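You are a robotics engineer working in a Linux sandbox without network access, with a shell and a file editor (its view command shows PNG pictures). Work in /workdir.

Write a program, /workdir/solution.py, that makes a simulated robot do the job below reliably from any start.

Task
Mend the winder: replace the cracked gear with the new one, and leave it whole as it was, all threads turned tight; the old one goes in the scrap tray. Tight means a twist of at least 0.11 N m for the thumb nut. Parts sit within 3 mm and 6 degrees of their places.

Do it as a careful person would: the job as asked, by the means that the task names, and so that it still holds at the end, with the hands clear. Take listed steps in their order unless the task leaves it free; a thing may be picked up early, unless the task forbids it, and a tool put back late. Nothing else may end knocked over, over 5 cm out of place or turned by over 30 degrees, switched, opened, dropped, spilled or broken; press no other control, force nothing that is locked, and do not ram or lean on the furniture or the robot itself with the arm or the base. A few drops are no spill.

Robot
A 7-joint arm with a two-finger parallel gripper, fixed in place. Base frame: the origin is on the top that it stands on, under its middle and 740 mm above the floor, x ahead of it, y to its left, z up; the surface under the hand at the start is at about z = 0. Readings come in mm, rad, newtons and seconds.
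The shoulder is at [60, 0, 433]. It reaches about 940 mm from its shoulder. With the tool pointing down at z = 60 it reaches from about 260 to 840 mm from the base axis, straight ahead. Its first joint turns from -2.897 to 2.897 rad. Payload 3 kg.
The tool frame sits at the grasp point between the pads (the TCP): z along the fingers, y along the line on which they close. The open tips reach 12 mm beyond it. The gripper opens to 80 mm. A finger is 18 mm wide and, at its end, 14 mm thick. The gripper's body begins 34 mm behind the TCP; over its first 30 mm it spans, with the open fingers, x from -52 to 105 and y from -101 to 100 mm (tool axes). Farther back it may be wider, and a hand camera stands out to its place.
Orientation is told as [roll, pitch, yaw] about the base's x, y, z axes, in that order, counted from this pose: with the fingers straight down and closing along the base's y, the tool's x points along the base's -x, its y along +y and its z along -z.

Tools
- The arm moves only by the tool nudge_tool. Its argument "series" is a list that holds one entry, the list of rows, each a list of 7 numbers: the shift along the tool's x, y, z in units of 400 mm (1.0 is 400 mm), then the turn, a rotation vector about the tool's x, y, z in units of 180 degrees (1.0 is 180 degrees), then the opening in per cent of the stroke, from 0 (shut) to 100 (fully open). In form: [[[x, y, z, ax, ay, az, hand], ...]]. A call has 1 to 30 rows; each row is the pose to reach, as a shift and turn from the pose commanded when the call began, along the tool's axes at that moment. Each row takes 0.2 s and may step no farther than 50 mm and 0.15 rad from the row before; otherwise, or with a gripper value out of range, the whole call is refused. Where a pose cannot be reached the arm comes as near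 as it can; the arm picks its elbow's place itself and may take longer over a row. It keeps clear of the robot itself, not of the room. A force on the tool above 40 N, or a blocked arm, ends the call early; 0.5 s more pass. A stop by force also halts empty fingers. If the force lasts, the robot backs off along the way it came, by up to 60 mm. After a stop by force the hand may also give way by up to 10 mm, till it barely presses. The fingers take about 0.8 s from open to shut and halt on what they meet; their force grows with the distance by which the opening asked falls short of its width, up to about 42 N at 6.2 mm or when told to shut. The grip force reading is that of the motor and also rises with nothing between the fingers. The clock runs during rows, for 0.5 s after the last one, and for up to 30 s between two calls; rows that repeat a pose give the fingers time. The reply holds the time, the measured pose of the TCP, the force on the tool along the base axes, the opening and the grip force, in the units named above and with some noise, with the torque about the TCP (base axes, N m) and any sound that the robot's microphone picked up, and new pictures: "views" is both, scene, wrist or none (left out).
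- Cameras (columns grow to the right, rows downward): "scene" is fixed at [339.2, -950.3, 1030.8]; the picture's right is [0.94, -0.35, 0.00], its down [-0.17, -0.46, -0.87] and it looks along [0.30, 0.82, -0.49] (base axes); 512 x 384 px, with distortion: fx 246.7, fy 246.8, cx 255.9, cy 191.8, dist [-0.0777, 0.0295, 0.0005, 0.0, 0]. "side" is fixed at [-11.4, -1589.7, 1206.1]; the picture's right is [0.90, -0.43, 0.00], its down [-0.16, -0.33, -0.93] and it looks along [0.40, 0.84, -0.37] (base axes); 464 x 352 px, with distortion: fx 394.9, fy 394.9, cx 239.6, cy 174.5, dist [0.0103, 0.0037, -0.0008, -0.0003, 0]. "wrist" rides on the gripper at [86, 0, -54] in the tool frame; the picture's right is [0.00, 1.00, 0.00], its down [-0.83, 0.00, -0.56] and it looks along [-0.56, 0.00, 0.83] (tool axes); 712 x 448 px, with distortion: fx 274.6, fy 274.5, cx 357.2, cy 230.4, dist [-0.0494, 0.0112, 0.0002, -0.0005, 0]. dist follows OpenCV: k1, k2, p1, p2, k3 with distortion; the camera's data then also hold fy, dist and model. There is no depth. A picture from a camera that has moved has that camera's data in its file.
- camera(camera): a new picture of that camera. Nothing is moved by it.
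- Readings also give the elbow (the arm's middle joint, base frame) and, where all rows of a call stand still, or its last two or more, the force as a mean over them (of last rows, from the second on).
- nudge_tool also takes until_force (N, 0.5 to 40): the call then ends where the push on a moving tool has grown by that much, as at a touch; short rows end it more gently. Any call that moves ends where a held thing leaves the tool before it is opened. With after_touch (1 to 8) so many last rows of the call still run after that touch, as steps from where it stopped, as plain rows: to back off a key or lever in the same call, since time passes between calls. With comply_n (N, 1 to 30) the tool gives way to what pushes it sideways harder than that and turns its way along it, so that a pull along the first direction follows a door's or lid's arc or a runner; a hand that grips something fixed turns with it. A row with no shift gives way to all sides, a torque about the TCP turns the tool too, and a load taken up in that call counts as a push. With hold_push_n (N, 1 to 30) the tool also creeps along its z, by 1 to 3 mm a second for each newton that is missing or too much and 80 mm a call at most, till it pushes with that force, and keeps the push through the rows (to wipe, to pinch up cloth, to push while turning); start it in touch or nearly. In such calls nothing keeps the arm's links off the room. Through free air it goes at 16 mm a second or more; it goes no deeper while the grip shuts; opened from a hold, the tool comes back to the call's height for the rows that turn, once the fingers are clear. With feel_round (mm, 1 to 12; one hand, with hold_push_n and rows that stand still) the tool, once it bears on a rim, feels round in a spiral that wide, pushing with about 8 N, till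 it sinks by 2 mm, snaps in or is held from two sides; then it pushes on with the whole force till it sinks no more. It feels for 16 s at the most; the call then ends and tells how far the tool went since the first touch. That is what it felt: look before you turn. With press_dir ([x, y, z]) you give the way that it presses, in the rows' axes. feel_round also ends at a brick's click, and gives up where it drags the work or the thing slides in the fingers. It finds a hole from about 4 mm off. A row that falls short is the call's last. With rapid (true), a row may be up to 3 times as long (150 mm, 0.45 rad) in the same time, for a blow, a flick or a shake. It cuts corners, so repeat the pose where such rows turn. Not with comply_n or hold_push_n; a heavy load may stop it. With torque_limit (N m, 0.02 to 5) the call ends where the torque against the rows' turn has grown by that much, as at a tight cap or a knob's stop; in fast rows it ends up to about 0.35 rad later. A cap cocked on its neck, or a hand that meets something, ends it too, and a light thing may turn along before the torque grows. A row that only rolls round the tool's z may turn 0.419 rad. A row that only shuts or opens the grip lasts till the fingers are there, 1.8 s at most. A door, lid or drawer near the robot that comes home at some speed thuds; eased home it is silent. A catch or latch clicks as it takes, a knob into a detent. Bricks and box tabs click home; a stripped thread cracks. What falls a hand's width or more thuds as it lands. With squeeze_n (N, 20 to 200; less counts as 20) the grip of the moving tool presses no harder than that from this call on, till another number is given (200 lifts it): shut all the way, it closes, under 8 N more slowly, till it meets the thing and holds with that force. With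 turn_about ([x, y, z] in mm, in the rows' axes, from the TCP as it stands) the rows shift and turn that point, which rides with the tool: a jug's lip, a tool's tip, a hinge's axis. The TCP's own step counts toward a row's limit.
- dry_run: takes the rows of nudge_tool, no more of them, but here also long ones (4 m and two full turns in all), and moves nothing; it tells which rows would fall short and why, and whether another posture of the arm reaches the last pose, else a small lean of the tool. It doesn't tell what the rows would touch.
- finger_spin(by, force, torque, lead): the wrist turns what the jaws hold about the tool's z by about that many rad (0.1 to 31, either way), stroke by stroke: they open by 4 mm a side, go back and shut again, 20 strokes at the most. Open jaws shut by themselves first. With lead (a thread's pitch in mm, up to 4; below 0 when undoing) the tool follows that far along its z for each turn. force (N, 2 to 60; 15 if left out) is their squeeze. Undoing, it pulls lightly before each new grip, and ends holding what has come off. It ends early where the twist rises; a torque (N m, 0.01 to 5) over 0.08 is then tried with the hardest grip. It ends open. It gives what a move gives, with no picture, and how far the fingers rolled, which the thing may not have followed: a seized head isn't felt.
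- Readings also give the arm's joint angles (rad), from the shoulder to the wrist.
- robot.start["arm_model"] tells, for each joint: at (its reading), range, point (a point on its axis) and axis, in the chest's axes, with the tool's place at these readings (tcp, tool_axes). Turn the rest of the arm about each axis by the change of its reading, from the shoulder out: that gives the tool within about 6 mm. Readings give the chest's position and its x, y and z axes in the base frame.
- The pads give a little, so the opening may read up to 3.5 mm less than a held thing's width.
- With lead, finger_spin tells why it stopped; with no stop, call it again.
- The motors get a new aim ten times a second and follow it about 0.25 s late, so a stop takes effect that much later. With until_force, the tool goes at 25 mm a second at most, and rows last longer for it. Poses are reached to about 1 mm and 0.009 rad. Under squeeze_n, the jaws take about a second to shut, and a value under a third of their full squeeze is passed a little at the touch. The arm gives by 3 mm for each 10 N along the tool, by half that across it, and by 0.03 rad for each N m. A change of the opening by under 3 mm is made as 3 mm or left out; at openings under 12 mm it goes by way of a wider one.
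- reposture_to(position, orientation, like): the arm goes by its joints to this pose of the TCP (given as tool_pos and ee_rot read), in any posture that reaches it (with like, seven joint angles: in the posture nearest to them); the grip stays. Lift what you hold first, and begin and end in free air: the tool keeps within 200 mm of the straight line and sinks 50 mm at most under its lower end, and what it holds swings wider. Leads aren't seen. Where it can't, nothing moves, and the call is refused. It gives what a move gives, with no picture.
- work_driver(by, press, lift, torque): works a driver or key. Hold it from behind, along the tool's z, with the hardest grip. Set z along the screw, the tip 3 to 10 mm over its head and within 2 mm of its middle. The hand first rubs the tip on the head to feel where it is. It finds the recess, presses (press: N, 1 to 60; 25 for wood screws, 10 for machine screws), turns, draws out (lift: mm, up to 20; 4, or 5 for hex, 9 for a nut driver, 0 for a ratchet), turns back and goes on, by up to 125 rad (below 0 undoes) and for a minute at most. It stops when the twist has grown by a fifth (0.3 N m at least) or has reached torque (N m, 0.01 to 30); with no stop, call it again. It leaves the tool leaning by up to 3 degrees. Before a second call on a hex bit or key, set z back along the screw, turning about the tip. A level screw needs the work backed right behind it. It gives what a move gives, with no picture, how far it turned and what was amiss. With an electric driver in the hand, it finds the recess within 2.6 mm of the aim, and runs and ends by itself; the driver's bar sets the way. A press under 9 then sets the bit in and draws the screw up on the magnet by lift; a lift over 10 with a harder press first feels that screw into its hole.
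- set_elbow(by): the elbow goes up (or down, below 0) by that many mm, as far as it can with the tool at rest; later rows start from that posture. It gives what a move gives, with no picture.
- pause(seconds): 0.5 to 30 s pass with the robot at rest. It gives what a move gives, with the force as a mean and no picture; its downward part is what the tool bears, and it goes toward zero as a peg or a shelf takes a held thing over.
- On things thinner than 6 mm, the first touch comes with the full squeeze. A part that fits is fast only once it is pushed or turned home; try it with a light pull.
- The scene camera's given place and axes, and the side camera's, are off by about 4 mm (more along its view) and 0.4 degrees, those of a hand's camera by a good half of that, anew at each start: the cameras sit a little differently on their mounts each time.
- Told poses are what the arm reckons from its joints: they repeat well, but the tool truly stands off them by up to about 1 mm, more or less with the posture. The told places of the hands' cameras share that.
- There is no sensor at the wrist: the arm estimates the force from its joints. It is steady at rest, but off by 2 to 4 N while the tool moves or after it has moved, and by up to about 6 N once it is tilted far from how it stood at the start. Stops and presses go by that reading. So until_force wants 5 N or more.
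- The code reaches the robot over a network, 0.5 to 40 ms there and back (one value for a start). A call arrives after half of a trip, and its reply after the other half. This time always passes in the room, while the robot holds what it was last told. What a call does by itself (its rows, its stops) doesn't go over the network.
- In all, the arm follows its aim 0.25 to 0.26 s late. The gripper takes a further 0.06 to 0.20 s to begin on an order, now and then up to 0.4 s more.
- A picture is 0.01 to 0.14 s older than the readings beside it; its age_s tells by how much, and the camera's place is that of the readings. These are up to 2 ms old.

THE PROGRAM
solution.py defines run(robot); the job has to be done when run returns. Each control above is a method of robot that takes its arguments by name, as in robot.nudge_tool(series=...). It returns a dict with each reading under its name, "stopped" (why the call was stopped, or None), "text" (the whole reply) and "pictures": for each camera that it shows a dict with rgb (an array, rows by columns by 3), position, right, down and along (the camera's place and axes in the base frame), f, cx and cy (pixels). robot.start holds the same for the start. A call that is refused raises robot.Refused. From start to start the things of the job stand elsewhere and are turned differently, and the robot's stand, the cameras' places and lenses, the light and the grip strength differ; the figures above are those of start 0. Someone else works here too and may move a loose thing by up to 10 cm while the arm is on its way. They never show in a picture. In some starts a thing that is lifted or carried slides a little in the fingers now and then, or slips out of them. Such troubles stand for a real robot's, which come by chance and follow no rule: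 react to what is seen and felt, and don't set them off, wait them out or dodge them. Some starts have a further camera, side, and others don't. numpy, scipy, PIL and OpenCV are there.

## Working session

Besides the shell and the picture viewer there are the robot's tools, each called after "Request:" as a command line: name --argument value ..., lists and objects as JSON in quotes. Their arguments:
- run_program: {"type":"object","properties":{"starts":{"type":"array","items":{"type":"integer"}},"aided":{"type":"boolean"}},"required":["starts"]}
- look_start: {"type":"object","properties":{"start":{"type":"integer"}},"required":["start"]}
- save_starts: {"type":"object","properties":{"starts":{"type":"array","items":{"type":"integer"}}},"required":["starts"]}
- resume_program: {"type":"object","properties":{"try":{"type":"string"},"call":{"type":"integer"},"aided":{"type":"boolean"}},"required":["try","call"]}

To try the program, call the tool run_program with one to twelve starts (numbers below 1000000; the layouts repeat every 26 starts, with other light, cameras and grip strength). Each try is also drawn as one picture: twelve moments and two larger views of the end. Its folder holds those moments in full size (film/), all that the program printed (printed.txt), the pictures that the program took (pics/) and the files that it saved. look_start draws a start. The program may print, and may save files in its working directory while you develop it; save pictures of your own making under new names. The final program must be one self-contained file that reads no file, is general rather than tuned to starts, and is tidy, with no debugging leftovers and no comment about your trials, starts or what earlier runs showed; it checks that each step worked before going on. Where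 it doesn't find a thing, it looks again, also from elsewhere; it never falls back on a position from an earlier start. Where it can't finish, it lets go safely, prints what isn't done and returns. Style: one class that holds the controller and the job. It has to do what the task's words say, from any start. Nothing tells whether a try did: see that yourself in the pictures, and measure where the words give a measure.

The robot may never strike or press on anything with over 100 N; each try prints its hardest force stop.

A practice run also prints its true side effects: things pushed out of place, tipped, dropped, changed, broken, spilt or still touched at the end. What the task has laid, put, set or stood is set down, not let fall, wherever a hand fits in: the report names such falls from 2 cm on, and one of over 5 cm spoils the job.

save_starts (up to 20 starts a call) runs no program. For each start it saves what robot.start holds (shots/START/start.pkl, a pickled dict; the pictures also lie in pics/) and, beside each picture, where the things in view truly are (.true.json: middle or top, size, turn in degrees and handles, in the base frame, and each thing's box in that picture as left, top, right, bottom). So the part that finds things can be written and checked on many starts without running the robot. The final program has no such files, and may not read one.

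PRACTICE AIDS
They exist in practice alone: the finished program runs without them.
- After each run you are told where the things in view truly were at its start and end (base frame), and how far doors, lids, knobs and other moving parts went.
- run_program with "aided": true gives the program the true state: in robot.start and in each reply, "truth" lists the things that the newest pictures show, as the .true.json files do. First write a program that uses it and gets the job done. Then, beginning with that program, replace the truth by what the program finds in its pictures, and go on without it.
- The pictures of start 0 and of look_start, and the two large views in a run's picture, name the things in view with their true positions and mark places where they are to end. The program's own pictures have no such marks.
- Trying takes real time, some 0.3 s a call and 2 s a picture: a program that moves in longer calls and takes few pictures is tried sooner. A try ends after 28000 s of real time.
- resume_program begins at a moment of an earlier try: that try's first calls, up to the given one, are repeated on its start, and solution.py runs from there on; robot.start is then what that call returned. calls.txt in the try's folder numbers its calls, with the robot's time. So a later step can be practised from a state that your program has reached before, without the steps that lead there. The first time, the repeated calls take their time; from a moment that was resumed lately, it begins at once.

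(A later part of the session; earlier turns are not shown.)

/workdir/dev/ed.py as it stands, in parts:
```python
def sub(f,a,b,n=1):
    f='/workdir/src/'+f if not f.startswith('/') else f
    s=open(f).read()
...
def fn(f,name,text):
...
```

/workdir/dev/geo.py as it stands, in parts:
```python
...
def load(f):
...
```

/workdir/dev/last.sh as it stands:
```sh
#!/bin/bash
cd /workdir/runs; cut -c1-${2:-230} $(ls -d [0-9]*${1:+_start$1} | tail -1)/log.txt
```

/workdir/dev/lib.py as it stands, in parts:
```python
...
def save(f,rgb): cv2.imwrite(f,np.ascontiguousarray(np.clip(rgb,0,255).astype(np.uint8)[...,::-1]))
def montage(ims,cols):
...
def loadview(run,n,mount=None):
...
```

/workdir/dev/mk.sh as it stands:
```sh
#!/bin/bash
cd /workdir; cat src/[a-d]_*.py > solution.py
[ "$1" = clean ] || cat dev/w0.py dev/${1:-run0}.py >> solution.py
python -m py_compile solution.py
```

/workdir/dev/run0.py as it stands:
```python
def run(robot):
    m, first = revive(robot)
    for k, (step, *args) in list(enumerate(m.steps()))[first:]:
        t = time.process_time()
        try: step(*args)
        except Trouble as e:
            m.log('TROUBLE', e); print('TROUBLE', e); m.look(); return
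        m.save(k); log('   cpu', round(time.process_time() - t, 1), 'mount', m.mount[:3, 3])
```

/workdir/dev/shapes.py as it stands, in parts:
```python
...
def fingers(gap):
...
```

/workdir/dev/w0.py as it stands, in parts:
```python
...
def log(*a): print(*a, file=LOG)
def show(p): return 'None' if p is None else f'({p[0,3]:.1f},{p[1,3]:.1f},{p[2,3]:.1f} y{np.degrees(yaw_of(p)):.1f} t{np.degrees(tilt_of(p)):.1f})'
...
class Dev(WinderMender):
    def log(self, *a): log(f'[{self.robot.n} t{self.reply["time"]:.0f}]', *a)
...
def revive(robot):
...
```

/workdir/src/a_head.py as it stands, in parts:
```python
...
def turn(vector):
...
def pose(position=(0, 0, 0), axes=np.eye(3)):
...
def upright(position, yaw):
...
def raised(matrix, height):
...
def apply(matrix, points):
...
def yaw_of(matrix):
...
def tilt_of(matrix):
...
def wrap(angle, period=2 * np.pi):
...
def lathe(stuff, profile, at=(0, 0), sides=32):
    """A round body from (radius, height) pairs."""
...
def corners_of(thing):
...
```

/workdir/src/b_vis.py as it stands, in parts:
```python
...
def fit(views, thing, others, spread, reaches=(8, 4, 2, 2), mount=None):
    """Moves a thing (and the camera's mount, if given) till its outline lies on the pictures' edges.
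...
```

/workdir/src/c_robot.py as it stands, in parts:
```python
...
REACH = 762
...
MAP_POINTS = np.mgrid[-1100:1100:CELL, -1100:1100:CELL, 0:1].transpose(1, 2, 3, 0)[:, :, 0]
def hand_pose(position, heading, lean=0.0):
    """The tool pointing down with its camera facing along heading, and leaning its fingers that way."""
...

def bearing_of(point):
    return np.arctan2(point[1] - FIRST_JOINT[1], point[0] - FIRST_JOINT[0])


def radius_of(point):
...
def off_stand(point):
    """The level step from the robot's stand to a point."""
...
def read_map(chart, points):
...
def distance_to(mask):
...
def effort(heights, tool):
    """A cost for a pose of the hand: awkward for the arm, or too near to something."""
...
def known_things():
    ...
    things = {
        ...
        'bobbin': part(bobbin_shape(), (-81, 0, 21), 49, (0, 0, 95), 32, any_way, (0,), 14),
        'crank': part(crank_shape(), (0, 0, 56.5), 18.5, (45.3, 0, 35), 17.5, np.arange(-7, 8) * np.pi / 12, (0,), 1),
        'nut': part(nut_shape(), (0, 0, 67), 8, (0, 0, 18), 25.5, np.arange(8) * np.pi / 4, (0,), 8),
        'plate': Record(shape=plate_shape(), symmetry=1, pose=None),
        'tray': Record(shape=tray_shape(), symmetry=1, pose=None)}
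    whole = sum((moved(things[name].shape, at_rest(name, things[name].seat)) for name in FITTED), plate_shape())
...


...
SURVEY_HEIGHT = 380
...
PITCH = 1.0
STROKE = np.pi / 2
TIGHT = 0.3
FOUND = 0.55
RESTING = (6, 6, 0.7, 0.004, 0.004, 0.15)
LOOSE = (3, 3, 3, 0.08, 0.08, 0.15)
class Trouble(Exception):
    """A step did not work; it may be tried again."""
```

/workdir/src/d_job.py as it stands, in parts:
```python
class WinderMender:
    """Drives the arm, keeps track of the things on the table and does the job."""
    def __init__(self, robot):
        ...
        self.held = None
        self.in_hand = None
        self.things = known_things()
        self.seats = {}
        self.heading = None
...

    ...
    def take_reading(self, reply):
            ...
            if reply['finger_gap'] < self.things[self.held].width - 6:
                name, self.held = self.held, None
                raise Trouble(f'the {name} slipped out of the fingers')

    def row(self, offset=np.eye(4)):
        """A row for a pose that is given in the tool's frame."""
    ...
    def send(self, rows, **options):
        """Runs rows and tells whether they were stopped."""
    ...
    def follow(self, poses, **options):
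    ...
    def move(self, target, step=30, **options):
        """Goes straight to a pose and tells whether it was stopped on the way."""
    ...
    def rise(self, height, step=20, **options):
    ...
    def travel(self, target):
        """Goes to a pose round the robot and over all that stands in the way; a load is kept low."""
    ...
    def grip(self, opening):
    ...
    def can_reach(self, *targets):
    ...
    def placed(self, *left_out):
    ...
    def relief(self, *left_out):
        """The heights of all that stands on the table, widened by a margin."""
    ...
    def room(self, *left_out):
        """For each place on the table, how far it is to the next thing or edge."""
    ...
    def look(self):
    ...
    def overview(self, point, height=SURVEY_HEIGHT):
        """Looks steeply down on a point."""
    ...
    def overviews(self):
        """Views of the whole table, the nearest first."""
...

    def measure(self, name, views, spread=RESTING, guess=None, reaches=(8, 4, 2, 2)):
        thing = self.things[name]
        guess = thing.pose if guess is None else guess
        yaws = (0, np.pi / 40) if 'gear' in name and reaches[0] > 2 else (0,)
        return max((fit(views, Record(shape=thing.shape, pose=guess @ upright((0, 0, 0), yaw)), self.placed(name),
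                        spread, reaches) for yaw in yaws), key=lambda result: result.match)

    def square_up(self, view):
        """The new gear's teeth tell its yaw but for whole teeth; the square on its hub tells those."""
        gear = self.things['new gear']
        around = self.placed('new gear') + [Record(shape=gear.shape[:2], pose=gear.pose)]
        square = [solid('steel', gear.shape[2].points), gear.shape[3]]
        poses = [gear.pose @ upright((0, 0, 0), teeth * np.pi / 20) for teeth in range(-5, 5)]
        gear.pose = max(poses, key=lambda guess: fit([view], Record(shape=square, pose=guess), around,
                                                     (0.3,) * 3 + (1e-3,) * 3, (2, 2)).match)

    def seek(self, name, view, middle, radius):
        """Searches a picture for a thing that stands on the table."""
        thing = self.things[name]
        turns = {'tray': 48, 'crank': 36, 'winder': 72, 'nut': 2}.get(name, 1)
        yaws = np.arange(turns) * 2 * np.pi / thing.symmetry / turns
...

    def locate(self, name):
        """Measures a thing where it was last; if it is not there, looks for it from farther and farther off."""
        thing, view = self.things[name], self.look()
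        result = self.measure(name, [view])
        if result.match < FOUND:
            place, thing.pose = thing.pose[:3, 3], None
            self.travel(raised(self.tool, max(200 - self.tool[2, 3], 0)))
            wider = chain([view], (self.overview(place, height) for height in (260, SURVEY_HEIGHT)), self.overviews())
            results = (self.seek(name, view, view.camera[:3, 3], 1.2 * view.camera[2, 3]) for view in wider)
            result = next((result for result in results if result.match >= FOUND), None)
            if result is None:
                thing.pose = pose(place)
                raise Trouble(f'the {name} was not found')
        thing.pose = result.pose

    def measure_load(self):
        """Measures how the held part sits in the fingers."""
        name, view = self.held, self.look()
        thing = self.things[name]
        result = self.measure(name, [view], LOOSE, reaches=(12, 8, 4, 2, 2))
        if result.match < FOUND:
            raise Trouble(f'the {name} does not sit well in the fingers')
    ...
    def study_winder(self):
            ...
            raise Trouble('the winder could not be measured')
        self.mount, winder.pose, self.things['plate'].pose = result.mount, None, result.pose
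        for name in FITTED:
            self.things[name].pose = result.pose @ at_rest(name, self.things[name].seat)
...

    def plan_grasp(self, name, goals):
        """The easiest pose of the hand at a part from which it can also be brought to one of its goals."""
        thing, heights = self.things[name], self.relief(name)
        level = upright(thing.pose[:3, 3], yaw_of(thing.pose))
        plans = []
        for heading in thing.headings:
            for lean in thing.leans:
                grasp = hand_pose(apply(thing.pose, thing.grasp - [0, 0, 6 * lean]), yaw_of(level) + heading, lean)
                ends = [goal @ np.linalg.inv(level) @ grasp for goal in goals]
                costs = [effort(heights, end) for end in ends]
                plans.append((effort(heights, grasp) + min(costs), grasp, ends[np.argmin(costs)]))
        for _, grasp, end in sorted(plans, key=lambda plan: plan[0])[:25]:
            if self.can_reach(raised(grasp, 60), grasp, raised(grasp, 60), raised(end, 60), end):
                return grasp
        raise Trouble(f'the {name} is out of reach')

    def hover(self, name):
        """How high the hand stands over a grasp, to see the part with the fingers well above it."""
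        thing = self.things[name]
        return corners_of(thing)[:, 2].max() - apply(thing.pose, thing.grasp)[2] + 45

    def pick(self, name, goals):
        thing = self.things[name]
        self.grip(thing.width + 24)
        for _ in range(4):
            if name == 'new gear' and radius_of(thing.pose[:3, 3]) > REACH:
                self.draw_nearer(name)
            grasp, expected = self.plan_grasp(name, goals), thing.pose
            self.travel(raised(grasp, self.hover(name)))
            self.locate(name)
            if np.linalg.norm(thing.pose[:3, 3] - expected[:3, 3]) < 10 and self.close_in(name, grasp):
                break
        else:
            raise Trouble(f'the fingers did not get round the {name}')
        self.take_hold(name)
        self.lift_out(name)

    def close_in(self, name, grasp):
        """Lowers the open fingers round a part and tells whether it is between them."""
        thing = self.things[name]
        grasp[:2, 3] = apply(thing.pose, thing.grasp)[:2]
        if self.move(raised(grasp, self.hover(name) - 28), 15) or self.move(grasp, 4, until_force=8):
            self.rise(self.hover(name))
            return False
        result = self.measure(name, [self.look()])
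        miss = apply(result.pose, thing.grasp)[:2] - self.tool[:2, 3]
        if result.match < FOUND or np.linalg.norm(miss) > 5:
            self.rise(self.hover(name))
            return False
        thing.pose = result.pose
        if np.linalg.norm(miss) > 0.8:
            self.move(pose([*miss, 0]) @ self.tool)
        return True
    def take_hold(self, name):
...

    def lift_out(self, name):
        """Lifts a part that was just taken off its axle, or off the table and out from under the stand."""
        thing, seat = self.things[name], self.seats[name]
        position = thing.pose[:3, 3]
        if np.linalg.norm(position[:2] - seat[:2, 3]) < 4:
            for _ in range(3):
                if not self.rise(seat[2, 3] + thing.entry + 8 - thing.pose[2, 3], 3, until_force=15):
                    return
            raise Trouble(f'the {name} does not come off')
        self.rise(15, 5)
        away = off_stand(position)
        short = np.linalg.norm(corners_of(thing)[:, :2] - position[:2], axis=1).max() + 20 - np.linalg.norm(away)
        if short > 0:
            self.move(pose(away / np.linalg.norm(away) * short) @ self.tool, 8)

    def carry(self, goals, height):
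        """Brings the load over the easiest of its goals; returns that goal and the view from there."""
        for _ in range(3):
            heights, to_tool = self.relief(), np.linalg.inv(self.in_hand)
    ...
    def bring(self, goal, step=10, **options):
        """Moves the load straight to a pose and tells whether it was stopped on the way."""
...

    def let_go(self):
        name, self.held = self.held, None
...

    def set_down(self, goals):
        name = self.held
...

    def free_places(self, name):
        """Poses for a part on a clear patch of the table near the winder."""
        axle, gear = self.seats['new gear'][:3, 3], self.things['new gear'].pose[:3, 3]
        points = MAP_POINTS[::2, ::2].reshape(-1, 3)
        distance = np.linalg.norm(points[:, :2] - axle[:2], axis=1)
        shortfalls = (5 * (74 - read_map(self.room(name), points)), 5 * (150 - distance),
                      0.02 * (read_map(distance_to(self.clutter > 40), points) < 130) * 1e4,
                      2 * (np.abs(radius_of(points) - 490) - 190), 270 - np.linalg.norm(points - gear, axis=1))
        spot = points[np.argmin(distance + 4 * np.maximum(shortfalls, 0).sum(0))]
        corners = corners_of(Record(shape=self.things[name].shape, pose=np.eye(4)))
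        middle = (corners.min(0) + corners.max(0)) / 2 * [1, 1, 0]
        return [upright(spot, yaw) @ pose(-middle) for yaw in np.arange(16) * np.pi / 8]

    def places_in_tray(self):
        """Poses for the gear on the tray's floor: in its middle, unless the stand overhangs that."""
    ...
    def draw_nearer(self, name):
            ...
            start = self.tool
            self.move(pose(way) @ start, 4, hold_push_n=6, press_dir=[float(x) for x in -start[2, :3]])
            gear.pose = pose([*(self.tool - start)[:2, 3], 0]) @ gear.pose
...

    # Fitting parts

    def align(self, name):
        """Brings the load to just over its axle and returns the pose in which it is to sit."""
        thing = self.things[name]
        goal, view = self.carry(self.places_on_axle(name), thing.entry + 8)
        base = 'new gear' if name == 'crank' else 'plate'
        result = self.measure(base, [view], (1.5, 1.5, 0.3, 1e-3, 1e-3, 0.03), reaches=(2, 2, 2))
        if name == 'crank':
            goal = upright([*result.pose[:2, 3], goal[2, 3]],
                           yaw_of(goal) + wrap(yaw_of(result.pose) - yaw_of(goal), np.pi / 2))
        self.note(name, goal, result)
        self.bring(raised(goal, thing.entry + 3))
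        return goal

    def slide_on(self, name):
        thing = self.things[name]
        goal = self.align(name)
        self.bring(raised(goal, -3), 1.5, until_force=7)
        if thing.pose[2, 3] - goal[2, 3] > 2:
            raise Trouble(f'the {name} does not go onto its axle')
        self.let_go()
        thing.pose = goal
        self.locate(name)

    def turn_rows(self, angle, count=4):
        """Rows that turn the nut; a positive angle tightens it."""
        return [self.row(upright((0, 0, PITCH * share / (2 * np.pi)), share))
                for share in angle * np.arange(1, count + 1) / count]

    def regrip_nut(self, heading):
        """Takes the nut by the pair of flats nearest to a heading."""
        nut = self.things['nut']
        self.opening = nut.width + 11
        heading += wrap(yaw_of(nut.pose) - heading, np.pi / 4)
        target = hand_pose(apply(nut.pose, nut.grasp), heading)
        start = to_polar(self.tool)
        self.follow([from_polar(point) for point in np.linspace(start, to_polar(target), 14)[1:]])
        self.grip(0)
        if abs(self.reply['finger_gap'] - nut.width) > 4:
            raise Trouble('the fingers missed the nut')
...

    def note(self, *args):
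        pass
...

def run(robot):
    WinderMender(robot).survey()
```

```bash
cd /workdir; dev/last.sh 0 170 | grep -v 'let go'
```

```text
[335 t463]   grasp crank [572.     0.21  34.97  -0.     0.     0.18]
[338 t466]   measure crank v338 0.78 (578.1,100.5,0.2 y22.3 t0.1) moved [ 0.26 -0.11  0.15] true [596.0, 108.0, 23.0] y23.0 t0
[341 t470]   measure crank v341 0.93 (578.0,100.5,-0.1 y22.5 t0.1) moved [-0.06 -0.01 -0.3 ] true [596.0, 108.0, 23.0] y23.0 t0
[343 t472]   measure crank v343 0.88 (578.2,100.2,-0.4 y21.4 t0.5) moved [ 0.18 -0.28 -0.29] true [596.0, 107.0, 23.0] y21.0 t0
[349 t478]   measure crank v349 0.90 (548.5,251.5,82.6 y45.1 t0.5) moved [-0.36 -0.12  0.37] true [562.0, 265.0, 106.0] y45.0 t0
[349 t478]   measure new gear v349 0.96 (548.6,251.8,20.3 y44.9 t0.1) moved [-0.01 -0.   -0.38] true [548.0, 251.0, 43.0] y-45.0 t0
[349 t478]   note crank (548.6,251.8,56.0 y44.9 t0.0) (548.6,251.8,20.3 y44.9 t0.1)
[353 t484] BEFORE 1.5 0.3 0 true [563.0, 266.0, 79.0] y45.0 t1 [-0.1, -3.2, 0.5]
[356 t488]   measure crank v356 0.83 (548.1,251.5,58.1 y44.7 t10.7) moved [-0.43 -0.23  1.11] true [564.0, 269.0, 77.0] y45.0 t11
[356 t488]   measure crank v356 0.82 (548.1,251.5,58.2 y44.7 t10.9) moved [-0.77 -0.56 -1.33] true [564.0, 269.0, 77.0] y45.0 t11
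[356 t488]   measure crank v356 0.66 (550.2,253.7,58.6 y44.4 t18.1) moved [ 0.75  0.99 -3.45] true [564.0, 269.0, 77.0] y45.0 t11
[356 t488] AFTER 1.5 0.3 0 true [564.0, 269.0, 77.0] y45.0 t11
[359 t492]   measure crank v359 0.92 (548.2,251.4,58.1 y44.7 t10.6) moved [ 0.04 -0.1   0.03] true [564.0, 269.0, 77.0] y45.0 t11
[361 t494]   measure crank v361 0.92 (548.6,250.9,58.2 y43.7 t10.9) moved [ 0.45 -0.59  0.11] true [565.0, 268.0, 77.0] y44.0 t11
[364 t498] BEFORE 1.5 0.8 0.05 true [564.0, 266.0, 79.0] y45.0 t3 [-3.3, -2.0, 0.5]
[367 t501]   measure crank v367 0.87 (548.6,251.3,59.5 y44.9 t14.2) moved [ 0.06 -0.51  2.51] true [566.0, 268.0, 77.0] y45.0 t14
[367 t501]   measure crank v367 0.87 (548.6,251.2,59.7 y44.9 t14.4) moved [-0.27 -0.84  0.1 ] true [566.0, 268.0, 77.0] y45.0 t14
[367 t501]   measure crank v367 0.88 (548.6,251.2,59.8 y44.9 t14.6) moved [-0.93 -1.49 -2.21] true [566.0, 268.0, 77.0] y45.0 t14
[367 t501] AFTER 1.5 0.8 0.05 true [566.0, 268.0, 77.0] y45.0 t14
[370 t505]   measure crank v370 0.91 (548.3,250.9,59.1 y44.9 t13.7) moved [-0.31 -0.33 -0.77] true [566.0, 268.0, 77.0] y45.0 t14
[372 t507]   measure crank v372 0.91 (548.4,250.8,59.7 y43.7 t13.9) moved [ 0.15 -0.05  0.52] true [566.0, 268.0, 77.0] y44.0 t14
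[375 t512] BEFORE 2.5 0.3 0 true [563.0, 266.0, 79.0] y45.0 t1 [-5.0, -4.2, 0.5]
[378 t515]   measure crank v378 0.45 (548.3,252.2,62.5 y44.8 t20.4) moved [-0.28  0.47  5.5 ] true [569.0, 273.0, 72.0] y45.0 t36
[378 t515]   measure crank v378 0.56 (548.3,252.3,64.1 y44.9 t28.4) moved [-0.6   0.26  4.56] true [569.0, 273.0, 72.0] y45.0 t36
[378 t515]   measure crank v378 0.85 (548.6,252.6,65.2 y45.0 t35.2) moved [-0.89 -0.03  3.14] true [569.0, 273.0, 72.0] y45.0 t36
[378 t515] AFTER 2.5 0.3 0 true [569.0, 273.0, 72.0] y45.0 t36
[381 t520]   measure crank v381 0.91 (547.7,251.7,65.7 y44.9 t35.7) moved [-0.85 -0.92  0.49] true [569.0, 273.0, 72.0] y45.0 t36
[383 t522]   measure crank v383 0.93 (547.8,251.5,66.0 y44.7 t35.8) moved [ 0.08 -0.21  0.38] true [569.0, 273.0, 72.0] y45.0 t36
[386 t529] BEFORE 0.6 1.0 0.07 true [564.0, 267.0, 79.0] y45.0 t4 [-3.2, -4.7, 0.7]
[389 t532]   measure crank v389 0.83 (548.2,251.7,59.0 y44.7 t13.7) moved [-0.42 -0.08  2.01] true [565.0, 269.0, 77.0] y45.0 t13
[389 t532]   measure crank v389 0.82 (548.1,251.7,59.2 y44.7 t14.0) moved [-0.75 -0.41 -0.42] true [565.0, 269.0, 77.0] y45.0 t13
[389 t532]   measure crank v389 0.82 (548.1,251.6,59.3 y44.7 t14.2) moved [-1.41 -1.06 -2.7 ] true [565.0, 269.0, 77.0] y45.0 t13
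[389 t532] AFTER 0.6 1.0 0.07 true [565.0, 269.0, 77.0] y45.0 t13
[392 t537]   measure crank v392 0.90 (548.0,251.4,59.0 y44.6 t13.4) moved [-0.16 -0.33  0.01] true [565.0, 269.0, 77.0] y45.0 t13
[394 t538]   measure crank v394 0.90 (548.2,251.3,59.0 y44.2 t13.5) moved [ 0.18 -0.06  0.  ] true [566.0, 268.0, 77.0] y44.0 t13
[397 t543] BEFORE 0 0.3 0 true [562.0, 266.0, 79.0] y45.0 t0 [0.6, -1.8, 0.8]
[400 t546]   measure crank v400 0.82 (548.1,251.5,58.4 y45.1 t11.4) moved [-0.52 -0.28  1.37] true [565.0, 267.0, 77.0] y45.0 t11
[400 t546]   measure crank v400 0.82 (548.0,251.5,58.5 y45.1 t11.6) moved [-0.86 -0.61 -1.04] true [565.0, 267.0, 77.0] y45.0 t11
[400 t546]   measure crank v400 0.63 (550.1,253.7,59.0 y45.0 t19.1) moved [ 0.61  1.   -3.  ] true [565.0, 267.0, 77.0] y45.0 t11
[400 t546] AFTER 0 0.3 0 true [565.0, 267.0, 77.0] y45.0 t11
[403 t550]   measure crank v403 0.87 (547.8,251.2,58.0 y45.0 t10.8) moved [-0.24 -0.29 -0.35] true [565.0, 267.0, 77.0] y45.0 t11
[405 t552]   measure crank v405 0.88 (548.1,251.0,58.2 y44.1 t11.2) moved [ 0.24 -0.1   0.19] true [566.0, 267.0, 77.0] y44.0 t11
[408 t556] BEFORE 1.5 0.3 0 true [563.0, 266.0, 79.0] y45.0 t0 [-3.0, -2.0, 1.0]
[411 t560]   measure crank v411 0.86 (548.4,251.6,59.3 y45.0 t14.2) moved [-0.14 -0.18  2.27] true [566.0, 269.0, 77.0] y45.0 t13
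[411 t560]   measure crank v411 0.86 (548.4,251.6,59.4 y45.0 t14.4) moved [-0.47 -0.51 -0.15] true [566.0, 269.0, 77.0] y45.0 t13
[411 t560]   measure crank v411 0.86 (548.4,251.5,59.6 y45.0 t14.6) moved [-1.13 -1.16 -2.44] true [566.0, 269.0, 77.0] y45.0 t13
[411 t560] AFTER 1.5 0.3 0 true [566.0, 269.0, 77.0] y45.0 t13
[414 t564]   measure crank v414 0.92 (548.1,250.9,59.1 y44.9 t13.5) moved [-0.27 -0.59 -0.54] true [566.0, 269.0, 77.0] y45.0 t13
[416 t566]   measure crank v416 0.92 (548.3,250.8,59.1 y44.4 t13.6) moved [ 0.22 -0.14  0.07] true [566.0, 268.0, 77.0] y44.0 t13
[419 t571] BEFORE 1.5 1.2 0.07 true [563.0, 267.0, 78.0] y45.0 t4 [-6.2, -5.2, 2.3]
[422 t575]   measure crank v422 0.87 (548.7,252.4,61.6 y45.0 t24.3) moved [0.12 0.65 4.61] true [568.0, 272.0, 74.0] y45.0 t25
[422 t575]   measure crank v422 0.87 (548.7,252.4,61.8 y45.0 t24.5) moved [-0.21  0.32  2.24] true [568.0, 272.0, 74.0] y45.0 t25
[422 t575]   measure crank v422 0.87 (548.6,252.4,62.0 y45.0 t24.7) moved [-0.87 -0.32 -0.02] true [568.0, 272.0, 74.0] y45.0 t25
[422 t575] AFTER 1.5 1.2 0.07 true [568.0, 272.0, 74.0] y45.0 t25
[425 t579]   measure crank v425 0.89 (548.1,251.7,62.1 y45.0 t24.8) moved [-0.48 -0.62  0.14] true [568.0, 272.0, 74.0] y45.0 t25
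[427 t581]   measure crank v427 0.94 (548.1,251.5,62.2 y44.3 t25.1) moved [-0.   -0.24 -0.03] true [568.0, 271.0, 74.0] y44.0 t25
[430 t586] BEFORE -0.6 0.3 0 true [562.0, 266.0, 79.0] y45.0 t0 [-2.9, -0.9, -0.2]
[433 t590]   measure crank v433 0.85 (548.3,251.8,58.3 y45.0 t11.4) moved [-0.27  0.01  1.33] true [564.0, 269.0, 77.0] y45.0 t11
[433 t590]   measure crank v433 0.85 (548.3,251.8,58.5 y45.0 t11.6) moved [-0.6  -0.32 -1.11] true [564.0, 269.0, 77.0] y45.0 t11
[433 t590]   measure crank v433 0.64 (550.3,254.0,58.8 y44.7 t18.4) moved [ 0.84  1.29 -3.2 ] true [564.0, 269.0, 77.0] y45.0 t11
[433 t590] AFTER -0.6 0.3 0 true [564.0, 269.0, 77.0] y45.0 t11
[436 t594]   measure crank v436 0.89 (548.0,251.4,58.3 y45.0 t11.3) moved [-0.3  -0.4  -0.06] true [564.0, 269.0, 77.0] y45.0 t11
[438 t596]   measure crank v438 0.89 (548.3,250.9,58.4 y44.3 t11.8) moved [ 0.31 -0.45  0.09] true [565.0, 268.0, 77.0] y44.0 t12
[441 t600] BEFORE 1 -1 0 true [563.0, 266.0, 78.0] y45.0 t0 [-1.8, -2.0, -0.9]
[444 t603]   measure crank v444 0.86 (548.3,251.6,58.7 y45.0 t12.0) moved [-0.3  -0.14  1.7 ] true [565.0, 269.0, 77.0] y45.0 t12
[444 t603]   measure crank v444 0.86 (548.2,251.6,58.8 y45.0 t12.2) moved [-0.63 -0.47 -0.73] true [565.0, 269.0, 77.0] y45.0 t12
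[444 t603]   measure crank v444 0.59 (550.2,253.7,58.8 y44.8 t18.0) moved [ 0.7   0.98 -3.2 ] true [565.0, 269.0, 77.0] y45.0 t12
[444 t603] AFTER 1 -1 0 true [565.0, 269.0, 77.0] y45.0 t12
[447 t607]   measure crank v447 0.91 (548.2,251.2,58.5 y45.0 t11.7) moved [-0.1  -0.4  -0.24] true [565.0, 269.0, 77.0] y45.0 t12
[449 t610]   measure crank v449 0.91 (548.4,250.9,58.6 y44.2 t12.0) moved [ 0.23 -0.36  0.13] true [565.0, 268.0, 77.0] y44.0 t12
```

```bash
cd /workdir; cat dev/geo.py | head -30; cat > /tmp/a.py <<'E'
exec(open('/workdir/dev/lib.py').read())
import glob
for s in range(26):
    T={}
    for f in glob.glob(f'shots/{s}/pics/*.true.json')+glob.glob(f'shots/{s}/*.true.json'):
        d=json.load(open(f))
        for t in (d if isinstance(d,list) else d['things']): T[t['name']]=t
    g=lambda n: np.array(T[n].get('centre',T[n].get('top'))) if n in T else np.full(3,np.nan)
    w=g('cracked gear'); b=g('bobbin'); n=g('new gear'); t=g('scrap tray')
    yaw=np.arctan2(*(w-b)[1::-1]); R=turn([0,0,-yaw])
    print(s,'winder',w[:2],'r%.0f'%radius_of(w),'rel yaw %.0f'%np.degrees(wrap(yaw-bearing_of(w))),'gear r%.0f'%radius_of(n),'stand %.0f'%np.linalg.norm(off_stand(n)),(R@(n-w))[:2].round(),'tray r%.0f'%radius_of(t),'stand %.0f'%np.linalg.norm(off_stand(t)))
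E
python /tmp/a.py
```

```text
import numpy as np, cv2, json, pickle
def project(pic,P):
    P=np.asarray(P,float)-np.asarray(pic['position'])
    x=P@np.asarray(pic['right']); y=P@np.asarray(pic['down']); z=P@np.asarray(pic['along'])
    z=np.where(z<1,np.nan,z); x=x/z; y=y/z
    k1,k2,p1,p2,k3=pic['dist']; r2=x*x+y*y; g=1+r2*(k1+r2*(k2+r2*k3))
    xd=x*g+2*p1*x*y+p2*(r2+2*x*x); yd=y*g+p1*(r2+2*y*y)+2*p2*x*y
    return np.stack([pic['f']*xd+pic['cx'],pic['fy']*yd+pic['cy']],-1)
def ray(pic,uv):
    K=np.array([[pic['f'],0,pic['cx']],[0,pic['fy'],pic['cy']],[0,0,1]])
    n=cv2.undistortPointsIter(np.asarray(uv,float).reshape(-1,1,2),K,np.asarray(pic['dist'],float),None,None,(3,30,1e-9))[:,0]
    return n[:,:1]*np.asarray(pic['right'])+n[:,1:]*np.asarray(pic['down'])+np.asarray(pic['along'])
def hit(pic,uv,z):
    d=ray(pic,uv); c=np.asarray(pic['position']); return c+d*((z-c[2])/d[:,2:])
def ortho(pic,o,yaw,u0,u1,v0,v1,z,res):
    u,v=np.meshgrid(np.arange(u0,u1,res),np.arange(v1,v0,-res)); c,s=np.cos(yaw),np.sin(yaw)
    P=np.stack([o[0]+c*u-s*v,o[1]+s*u+c*v,0*u+z],-1); m=np.nan_to_num(project(pic,P),nan=-10).astype(np.float32)
    return cv2.remap(pic['rgb'],m[...,0],m[...,1],cv2.INTER_CUBIC)
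def truth(s):
    th={}
    for c in ['scene','side','wrist']:
        try:
            for t in json.load(open(f'/workdir/shots/{s}/pics/000_{c}.true.json'))['things']: th[t['name']]=t
        except FileNotFoundError: pass
    return th
def start(s): return pickle.load(open(f'/workdir/shots/{s}/start.pkl','rb'))
def load(f):
    d=json.load(open(f.replace('.png','.json'))); d['rgb']=cv2.imread(f)[...,::-1].copy(); return d
def save(f,rgb): cv2.imwrite(f,np.ascontiguousarray(rgb[...,::-1]))
0 winder [548. 251.] r549 rel yaw 18 gear r765 stand 579 [232.  44.] tray r252 stand 120
1 winder [ 615. -160.] r578 rel yaw 16 gear r815 stand 694 [ 213. -112.] tray r253 stand 115
2 winder [ 615. -260.] r613 rel yaw 25 gear r831 stand 720 [250.  52.] tray r349 stand 215
3 winder [477. 251.] r487 rel yaw 14 gear r718 stand 553 [218. -77.] tray r197 stand 51
4 winder [548. 322.] r585 rel yaw 12 gear r831 stand 623 [259. 106.] tray r221 stand 119
5 winder [ 615. -160.] r578 rel yaw 16 gear r842 stand 722 [ 241. -115.] tray r253 stand 115
6 winder [ 565. -210.] r547 rel yaw 23 gear r802 stand 678 [244. -76.] tray r292 stand 165
7 winder [ 615. -260.] r613 rel yaw 25 gear r854 stand 722 [ 213. -113.] tray r349 stand 215
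8 winder [300. 103.] r261 rel yaw -159 gear r206 stand 53 [287. 106.] tray r718 stand 513
9 winder [477. 180.] r454 rel yaw 22 gear r789 stand 620 [339. -40.] tray r253 stand 99
10 winder [ 515. -260.] r524 rel yaw 30 gear r794 stand 663 [261. -84.] tray r341 stand 215
11 winder [300. 103.] r261 rel yaw -159 gear r221 stand 86 [211. 123.] tray r718 stand 513
12 winder [ 615. -160.] r578 rel yaw 16 gear r824 stand 702 [ 221. -116.] tray r253 stand 115
13 winder [513. 216.] r502 rel yaw 20 gear r768 stand 627 [ 233. -135.] tray r248 stand 98
14 winder [ 515. -260.] r524 rel yaw 30 gear r809 stand 689 [311.   1.] tray r341 stand 215
15 winder [ 615. -160.] r578 rel yaw 16 gear r807 stand 691 [216. -80.] tray r253 stand 115
16 winder [ 565. -260.] r568 rel yaw 27 gear r821 stand 698 [262. -34.] tray r341 stand 215
17 winder [210. 565.] r585 rel yaw 15 gear r822 stand 591 [219. -98.] tray r247 stand 140
18 winder [ 615. -160.] r578 rel yaw 16 gear r825 stand 710 [237. -72.] tray r253 stand 115
19 winder [ 565. -260.] r568 rel yaw 27 gear r769 stand 656 [237.  59.] tray r341 stand 215
20 winder [210. 465.] r489 rel yaw 18 gear r769 stand 542 [287. -11.] tray r230 stand 140
21 winder [ 565. -160.] r530 rel yaw 18 gear r808 stand 699 [282. -22.] tray r242 stand 115
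22 winder [ 515. -260.] r524 rel yaw 30 gear r707 stand 593 [223.  61.] tray r341 stand 215
23 winder [ 615. -260.] r613 rel yaw 25 gear r842 stand 708 [ 196. -120.] tray r349 stand 215
24 winder [548. 251.] r549 rel yaw 18 gear r787 stand 636 [ 215. -107.] tray r252 stand 120
25 winder [210. 515.] r536 rel yaw 16 gear r787 stand 554 [ 223. -123.] tray r233 stand 140
```

```bash
cd /workdir; cat > /tmp/a.py <<'E'
exec(open('/workdir/dev/lib.py').read())
ims=[cv2.resize(loadview(r,n).rgb[220:420,257:457],None,fx=2.4,fy=2.4,interpolation=cv2.INTER_CUBIC) for r,n in (('021_start0',370),('021_start0',373),('021_start0',375))]
save('dev/a.png',montage(ims,3))
for n in (370,373,375): print([t for t in loadview('021_start0',n).d['truth'] if t['name']=='thumb nut'])
E
python /tmp/a.py
```

```text
[{'name': 'thumb nut', 'centre': [547.0, 251.0, 92.0], 'size': [28.0, 28.0, 18.0], 'yaw': 46.0, 'tilt': 1, 'foot_top_z': [82.0, 101.0]}]
[{'name': 'thumb nut', 'centre': [548.0, 251.0, 82.0], 'size': [28.0, 28.0, 18.0], 'yaw': 68.0, 'tilt': 0, 'foot_top_z': [73.0, 91.0]}]
[{'name': 'thumb nut', 'centre': [548.0, 251.0, 81.0], 'size': [28.0, 28.0, 18.0], 'yaw': -22.0, 'tilt': 0, 'foot_top_z': [72.0, 90.0]}]
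```

View /workdir/dev/a.png

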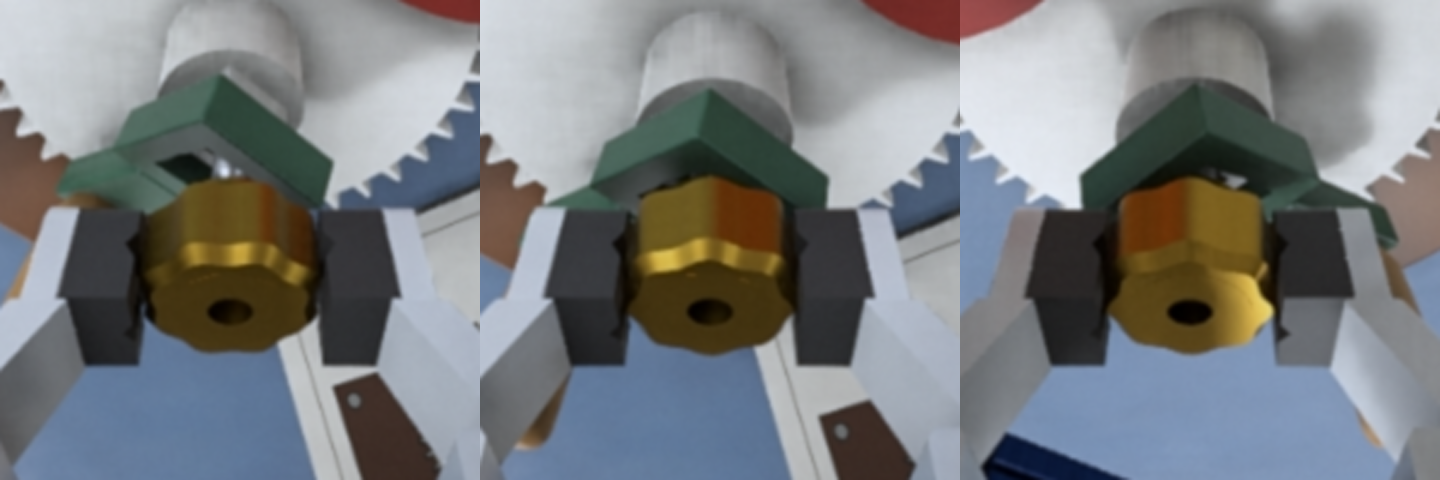

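```bash
cd /workdir; cat > /tmp/e.py <<'E'
exec(open('/workdir/dev/ed.py').read())
J='d_job.py'
s=open('/workdir/src/'+J).read()
s=s[:s.index("    # Fitting parts")]+'''    # Fitting parts

    def align(self, name):
        """Brings the load to just over its axle and returns the pose in which it is to sit."""
        thing = self.things[name]
        goal, view = self.carry(self.places_on_axle(name), thing.entry + 8)
        if name == 'crank':
            square = self.measure('new gear', [view], reaches=(2, 2, 2)).pose
            goal = goal @ upright((0, 0, 0), wrap(yaw_of(square) - yaw_of(goal), np.pi / 2))
        self.bring(raised(goal, thing.entry + 3))
        return goal

    def down(self):
        """The way straight down, in the tool's axes."""
        return [float(share) for share in -self.tool[2, :3]]

    def feel_in(self, name, goal):
        """Works a part past what it rests on: round the end of its axle, or into the gear's teeth."""
        thing = self.things[name]
        if name == 'bobbin' and thing.pose[2, 3] - goal[2, 3] < 15:
            twists = [thing.pose @ upright((0, 0, 0), 0.2 * np.sin(phase)) for phase in np.linspace(0, 2 * np.pi, 20)]
            self.follow([twist @ np.linalg.inv(self.in_hand) for twist in twists], hold_push_n=5, press_dir=self.down())
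        else:
            self.send([self.row()] * 2, hold_push_n=6, press_dir=self.down(), feel_round=3)

    def slide_on(self, name):
        """Lowers the load onto its axle and lets go of it; the crank is not pressed, or it would tip."""
        thing, goal = self.things[name], self.align(name)
        for _ in range(4):
            height = thing.pose[2, 3] - goal[2, 3]
            self.rise(-height + (0.3 if name == 'crank' else -1.5), 1.5, until_force=7)
            self.measure_load()
            if self.is_seated(name, 1.5):
                break
            self.feel_in(name, goal)
        else:
            self.lift_out(name)
            raise Trouble(f'the {name} does not go onto its axle')
        self.let_go()
        self.locate(name)
        if not (tilt_of(thing.pose) < 0.28 if name == 'crank' else self.is_seated(name, 2)):
            raise Trouble(f'the {name} does not sit right')

    def is_seated(self, name, tolerance):
        place = self.things[name].pose
        return np.linalg.norm(place[:3, 3] - self.seats[name][:3, 3]) < tolerance and tilt_of(place) < 0.1

    # The nut

    def hand_at_nut(self, side):
        """The hand's pose at one end of a stroke; the camera passes beside the bobbin there."""
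        nut = self.things['nut']
        return hand_pose(apply(nut.pose, nut.grasp), self.heading + side * STROKE / 2)

    def reach_nut(self, side):
        """Puts the open fingers round the nut on its stud."""
        nut = self.things['nut']
        self.grip(nut.width + 11)
        self.travel(raised(self.hand_at_nut(side), 30))
        self.locate('nut')
        if self.move(self.hand_at_nut(side), 4, until_force=8):
            raise Trouble('the fingers did not get round the nut')
        self.locate('nut')
        nut.pose = upright(nut.pose[:3, 3], yaw_of(nut.pose))

    def regrip_nut(self, side):
        nut = self.things['nut']
        self.grip(nut.width + 11)
        self.move(self.hand_at_nut(side))
        self.grip(0)
        if abs(self.reply['finger_gap'] - nut.width) > 4:
            raise Trouble('the fingers missed the nut')

    def turn_nut(self, angle, step, **options):
        """Turns the gripped nut along its thread, tighter if angle is positive; tells whether it was stopped."""
        nut, before, count = self.things['nut'], self.tool, int(np.ceil(abs(angle) / step))
        stopped = self.send([self.row(along_thread(angle * k / count)) for k in range(1, count + 1)], **options)
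        if not self.held:
            nut.pose = nut.pose @ along_thread(-yaw_of(np.linalg.inv(before) @ self.tool))
        return stopped

    def nut_is_free(self):
        """Pulls lightly at the nut; if it stays, the hand goes back."""
        height = self.tool[2, 3]
        self.send([self.row(pose([0, 0, -3.5]))] * 2)
        if self.tool[2, 3] - height > 1.6:
            return True
        self.send([self.row(pose([0, 0, 3.5]))])
        return False

    def unscrew_nut(self):
        nut = self.things['nut']
        self.reach_nut(-1)
        for _ in range(MOST_STROKES):
            self.regrip_nut(-1)
            self.turn_nut(-STROKE, 0.4)
            if nut.pose[2, 3] - self.seats['nut'][2, 3] > nut.entry / 2 and self.nut_is_free():
                self.threaded, nut.pose = False, raised(nut.pose, 3)
                self.take_hold('nut')
                return self.lift_out('nut')
        raise Trouble('the nut does not come off')

    def start_nut(self):
        """Sets the held nut on its stud and turns it till the thread has caught."""
        nut, goal = self.things['nut'], self.align('nut')
        for attempt in range(4):
            self.bring(raised(goal, nut.entry - 6), 1, until_force=6)
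            if attempt:
                self.feel_in('nut', goal)
            self.turn_nut(STROKE, 0.13, torque_limit=0.15)
            if not self.nut_is_free():
                self.held, self.threaded = None, True
                return
            self.bring(raised(goal, nut.entry + 2))
        raise Trouble('the thread does not catch')

    def twist(self):
        """The torque about the stud, read at rest."""
        self.take_reading(self.robot.pause(seconds=0.6))
        return self.reply['ft_torque'][2]

    def tighten_nut(self):
        """Runs the nut down its stud, then turns it slowly till it holds the wanted twist."""
        nut = self.things['nut']
        self.reach_nut(1)
        for _ in range(MOST_STROKES):
            self.regrip_nut(1)
            slack = self.twist()
            if not self.turn_nut(STROKE, 0.13, torque_limit=TIGHT / 2):
                continue
            self.log('  stop', show(nut.pose), slack, self.twist())
            self.regrip_nut(1)
            slack = self.twist()
            self.turn_nut(0.6, 0.02, torque_limit=TIGHT)
            twist = self.twist() - slack
            self.log('  twist', show(nut.pose), slack, twist)
            if twist > 0.8 * TIGHT:
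                break
        else:
            raise Trouble('the nut does not get tight')
        self.grip(nut.width + 11)
        self.locate('nut')
        self.rise(60)
        if not self.is_seated('nut', 1.5):
            raise Trouble('the nut binds before it is down')
        print(f'The nut is tight at {twist:.2f} N m.')

    # The job

    def put_aside(self, name):
        if self.held != name:
            if name == 'nut' and self.threaded:
                self.unscrew_nut()
            else:
                self.pick(name, self.free_places(name))
        self.set_down(self.carry(self.free_places(name), 32)[0])

    def scrap(self, name):
        tray = self.things['tray']
        if self.held != name:
            self.pick(name, self.places_in_tray())
        expected, (goal, _) = tray.pose, self.carry(self.places_in_tray(), 32)
        self.locate('tray')
        if np.linalg.norm(tray.pose[:3, 3] - expected[:3, 3]) > 5:
            raise Trouble('the tray has been moved')
        self.set_down(goal)

    def refit(self, name):
        if self.held != name:
            self.pick(name, self.places_on_axle(name))
        self.slide_on(name)

    def screw_on(self, name):
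        if not self.threaded:
            if self.held != name:
                self.pick(name, self.places_on_axle(name))
            self.start_nut()
        self.tighten_nut()

    def inspect(self):
        """Checks from two sides that every part sits in its place, and that the old gear lies in the tray."""
        views = []
        for swing in (-0.8, 0.8):
            self.travel(hand_pose(apply(self.things['plate'].pose, [-20, 0, 170]), self.heading + swing))
            views.append(self.look())
        for name in ('new gear', 'bobbin', 'crank', 'nut'):
            result = self.measure(name, views, LOOSE)
            self.things[name].pose = result.pose
            if result.match < FOUND or not self.is_seated(name, 3):
                raise Trouble(f'the {name} is not in its place')
        self.overview(self.things['tray'].pose[:3, 3], 260)
        self.locate('cracked gear')
        inside = np.linalg.inv(self.things['tray'].pose) @ self.things['cracked gear'].pose
        if np.abs(inside[:2, 3]).max() > 25:
            raise Trouble('the cracked gear is not in the tray')

    def steps(self):
        return [('find the things', self.survey), ('measure the winder', self.study_winder),
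                ('take the nut off', self.put_aside, 'nut'), ('take the crank off', self.put_aside, 'crank'),
                ('take the bobbin off', self.put_aside, 'bobbin'), ('scrap the old gear', self.scrap, 'cracked gear'),
                ('fit the new gear', self.refit, 'new gear'), ('fit the bobbin', self.refit, 'bobbin'),
                ('fit the crank', self.refit, 'crank'), ('screw the nut on', self.screw_on, 'nut'),
                ('check the winder', self.inspect)]

    def attempt(self, step, *arguments):
        """Does a step, again if there is trouble, and tells whether it worked."""
        for _ in range(ATTEMPTS):
            try:
                self.recover()
                step(*arguments)
                return True
            except (Trouble, self.robot.Refused) as trouble:
                print(f'Trouble: {trouble}.')
        return False

    def recover(self):
        """Finds a part that has slipped out of the fingers."""
        if self.lost:
            self.grip(self.things[self.lost].width + 24)
            self.search(self.lost)
            self.lost = None

    def withdraw(self):
        """Sets down what is held and takes the hand clear."""
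        self.lost = None
        if self.held:
            self.put_aside(self.held)
        self.grip(min(self.reply['finger_gap'] + 12, 80))
        self.rise(max(250 - self.tool[2, 3], 0))

    def mend(self):
        steps = self.steps()
        while steps and self.attempt(*steps[0][1:]):
            steps.pop(0)
        self.attempt(self.withdraw)
        print('Not done: ' + ', '.join(step[0] for step in steps) + '.' if steps else 'The winder is mended.')


def run(robot):
    WinderMender(robot).mend()
'''
open('/workdir/src/'+J,'w').write(s)
sub(J,"        self.in_hand = None\n","        self.in_hand = None\n        self.lost = None\n")
sub(J,'''                name, self.held = self.held, None
                raise Trouble(f'the {name} slipped out of the fingers')''','''                self.lost, self.held = self.held, None
                raise Trouble(f'the {self.lost} slipped out of the fingers')''')
fn(J,'measure','''
    def measure(self, name, views, spread=RESTING, guess=None, reaches=(8, 4, 2, 2)):
        """Fits a thing to pictures, from a guess and from the poses that are easily taken for it."""
        thing = self.things[name]
        guess = thing.pose if guess is None else guess
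        guesses = [guess]
        if name == 'crank' and name != self.held and self.on_axle(name, guess):
            seat = upright(self.seats[name][:3, 3], yaw_of(guess))
            guesses, spread = [seat @ tipped(angle) for angle in (0.07, 0.25, 0.43, 0.6)], LOOSE
        elif name in RIPPLE and reaches[0] > 2:
            guesses.append(guess @ upright((0, 0, 0), RIPPLE[name] / 2))
        elif name == 'bobbin':
            spread = (*spread[:5], 1e-4)
        results = [fit(views, Record(shape=thing.shape, pose=start), self.placed(name), spread, reaches)
                   for start in guesses]
        return max(results, key=lambda result: result.match + 0.03 * (result is results[0]))

    def on_axle(self, name, place):
        return name in self.seats and np.linalg.norm((place - self.seats[name])[:2, 3]) < 5
''')
fn(J,'locate','''
    def locate(self, name):
        """Measures a thing where it was last, or else searches for it."""
        view = self.look()
        result = self.measure(name, [view])
        if result.match < FOUND:
            self.search(name, [view])
        else:
            self.things[name].pose = result.pose

    def search(self, name, views=()):
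        """Looks for a thing round its last place, then from higher up, then all over the table."""
        thing = self.things[name]
        place = thing.pose[:3, 3]
        for view in chain(views, (self.overview(place, height) for height in (260, SURVEY_HEIGHT)), self.overviews()):
            result = self.seek(name, view, view.camera[:3, 3], 1.2 * view.camera[2, 3])
            if result.match >= FOUND:
                thing.pose = result.pose
                return
        raise Trouble(f'the {name} was not found')
''')
fn(J,'plan_grasp','''
    def plan_grasp(self, name, goals):
        """The easiest pose of the hand at a part from which it can also be brought to one of its goals."""
        thing, heights = self.things[name], self.relief(name)
        plans = []
        for heading in thing.headings:
            for lean in thing.leans:
                hold = hand_pose(thing.grasp - [0, 0, 6 * lean], heading, lean)
                grasp, ends = thing.pose @ hold, [goal @ hold for goal in goals]
                costs = [effort(heights, end) for end in ends]
                plans.append((effort(heights, grasp) + min(costs), grasp, ends[np.argmin(costs)]))
        for _, grasp, end in sorted(plans, key=lambda plan: plan[0])[:25]:
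            if self.can_reach(backed(grasp, 60), grasp, raised(grasp, 60), raised(end, 60), end):
                return grasp
        raise Trouble(f'the {name} is out of reach')
''')
fn(J,'hover','''
    def hover(self, name):
        """How far the hand stands back from a grasp, to see the part with the fingers well clear of it."""
        thing = self.things[name]
        return corners_of(thing)[:, 2].max() - apply(thing.pose, thing.grasp)[2] + 45
''')
fn(J,'pick','''
    def pick(self, name, goals):
        thing = self.things[name]
        self.grip(thing.width + 24)
        for _ in range(4):
            if name == 'new gear' and radius_of(thing.pose[:3, 3]) > REACH:
                self.draw_nearer(name)
            grasp, expected = self.plan_grasp(name, goals), thing.pose
            self.travel(backed(grasp, self.hover(name)))
            self.locate(name)
            shift = apply(thing.pose, thing.grasp) - apply(expected, thing.grasp)
            if np.linalg.norm(shift) < 8 and self.close_in(name, pose(shift) @ grasp):
                break
        else:
            raise Trouble(f'the fingers did not get round the {name}')
        self.take_hold(name)
        self.lift_out(name)
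''')
fn(J,'close_in','''
    def close_in(self, name, grasp):
        """Puts the open fingers round a part and tells whether it is between them."""
        thing, hover = self.things[name], self.hover(name)
        if not (self.move(backed(grasp, hover - 28), 15) or self.move(grasp, 4, until_force=8)):
            result = self.measure(name, [self.look()])
            shift = apply(result.pose, thing.grasp) - apply(thing.pose, thing.grasp)
            if result.match >= FOUND and np.linalg.norm(shift) < 5:
                thing.pose, miss = result.pose, grasp[:3, 3] + shift - self.tool[:3, 3]
                if np.linalg.norm(miss[:2]) > 0.8:
                    self.move(pose(miss) @ self.tool)
                return True
        self.move(backed(grasp, hover), 15)
        return False
''')
fn(J,'lift_out','''
    def lift_out(self, name):
        """Lifts the load straight off its axle, or off the table and out from under the stand."""
        thing, seat = self.things[name], self.seats[name]
        position = thing.pose[:3, 3]
        if self.on_axle(name, thing.pose):
            if tilt_of(thing.pose) > 0.04:
                self.bring(upright([*seat[:2, 3], max(position[2], seat[2, 3] + 2)], yaw_of(thing.pose)), 1.5)
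            for _ in range(3):
                if not self.rise(seat[2, 3] + thing.entry + 8 - thing.pose[2, 3], 3, until_force=15):
                    return
            raise Trouble(f'the {name} does not come off')
        self.rise(15, 5)
        away = off_stand(position)
        short = np.linalg.norm(corners_of(thing)[:, :2] - position[:2], axis=1).max() + 20 - np.linalg.norm(away)
        if short > 0:
            self.move(pose(away / np.linalg.norm(away) * short) @ self.tool, 8)
''')
fn(J,'set_down','''
    def set_down(self, goal):
        """Lowers the load, which hangs over its goal, till it stands, and lets go of it."""
        name = self.held
        self.bring(raised(goal, 6), 4, until_force=8)
        self.bring(raised(goal, -4), 1, until_force=6)
        if self.things[name].pose[2, 3] - goal[2, 3] > 8:
            self.rise(30)
            raise Trouble(f'something is in the way of the {name}')
        self.let_go()
        self.things[name].pose = goal
        self.locate(name)
''')
fn(J,'free_places','''
    def free_places(self, name):
        """Poses for a part on a patch of the table that is near the winder but clear of it and of all else."""
        points = MAP_POINTS[::2, ::2].reshape(-1, 3)
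        to_axle, to_gear = (np.linalg.norm((points - place[:3, 3])[:, :2], axis=1)
                            for place in (self.seats['new gear'], self.things['new gear'].pose))
        to_tall = read_map(distance_to(self.clutter > 40), points)
        shortfalls = (20 * (74 - read_map(self.room(name), points)), 20 * (150 - to_axle), 20 * (130 - to_tall),
                      8 * (np.abs(radius_of(points) - 490) - 190), 4 * (270 - to_gear))
        spot = points[np.argmin(to_axle + np.maximum(shortfalls, 0).sum(0))]
        corners = corners_of(Record(shape=self.things[name].shape, pose=np.eye(4)))
        middle = (corners.min(0) + corners.max(0)) / 2 * [1, 1, 0]
        return [upright(spot, yaw) @ pose(-middle) for yaw in np.arange(16) * np.pi / 8]
''')
sub(J,"hold_push_n=6, press_dir=[float(x) for x in -start[2, :3]])","hold_push_n=6, press_dir=self.down())")
sub(J,"        self.mount, winder.pose, self.things['plate'].pose = result.mount, None, result.pose\n","        self.mount, winder.pose = result.mount, None\n        self.things['plate'].pose = self.things['guide'].pose = result.pose\n")
C='c_robot.py'
sub(C,"        'tray': Record(","        'guide': Record(shape=[lathe('steel', [(13, 18.5), (13, 92)], (-162, 0), 8)], pose=None),\n        'tray': Record(")
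fn(C,'at_rest','''
def tipped(angle):
    """The crank, drooping over the edge of the gear's hub."""
    return pose([14.5, 0, 0], turn([0, angle, 0])) @ pose([-14.5, 0, 0])


def at_rest(name, seat):
    """A part's pose on the plate."""
    return pose(seat) @ tipped(0.07 if name == 'crank' else 0)


def along_thread(angle):
    return upright((0, 0, PITCH * angle / (2 * np.pi)), angle)
''')
sub(C,"TIGHT = 0.3\n","MOST_STROKES = 50\nTIGHT = 0.3\nATTEMPTS = 5\nRIPPLE = {'cracked gear': np.pi / 20, 'new gear': np.pi / 20, 'nut': np.pi / 4}\n")
sub(C,'''def bearing_of(point):''','''def backed(tool, distance):
    return tool @ pose([0, 0, -distance])


def bearing_of(point):''')
sub(C,"(0, 0, 56.5), 18.5","(0, 0, 56.3), 18.5")
W='/workdir/dev/w0.py'
s=open(W).read()
a=s.index("    def note("); b=s.index("    def let_go(")
s=s[:a]+'''    def attempt(self, step, *a):
        def logged(*a):
            try: step(*a)
            except (Trouble, self.robot.Refused) as e:
                self.log('TROUBLE', e); raise
        t = time.process_time()
        ok = super().attempt(logged, *a)
        names = [s[1:] for s in self.steps()]
        if ok and (step, *a) in names:
            self.save(names.index((step, *a))); log('   cpu', round(time.process_time() - t, 1), 'mount', self.mount[:3, 3])
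        return ok
    first = 0
'''+s[b:]
open(W,'w').write(s)
open('/workdir/dev/run0.py','w').write('''def run(robot):
    m, first = revive(robot)
    steps = m.steps()[first:]
    while steps and m.attempt(*steps[0][1:]): steps.pop(0)
    m.attempt(m.withdraw)
    print('LEFT', [s[0] for s in steps]); m.log('LEFT', [s[0] for s in steps])
''')
E
python /tmp/e.py; dev/mk.sh
```

```text
(no output)
```

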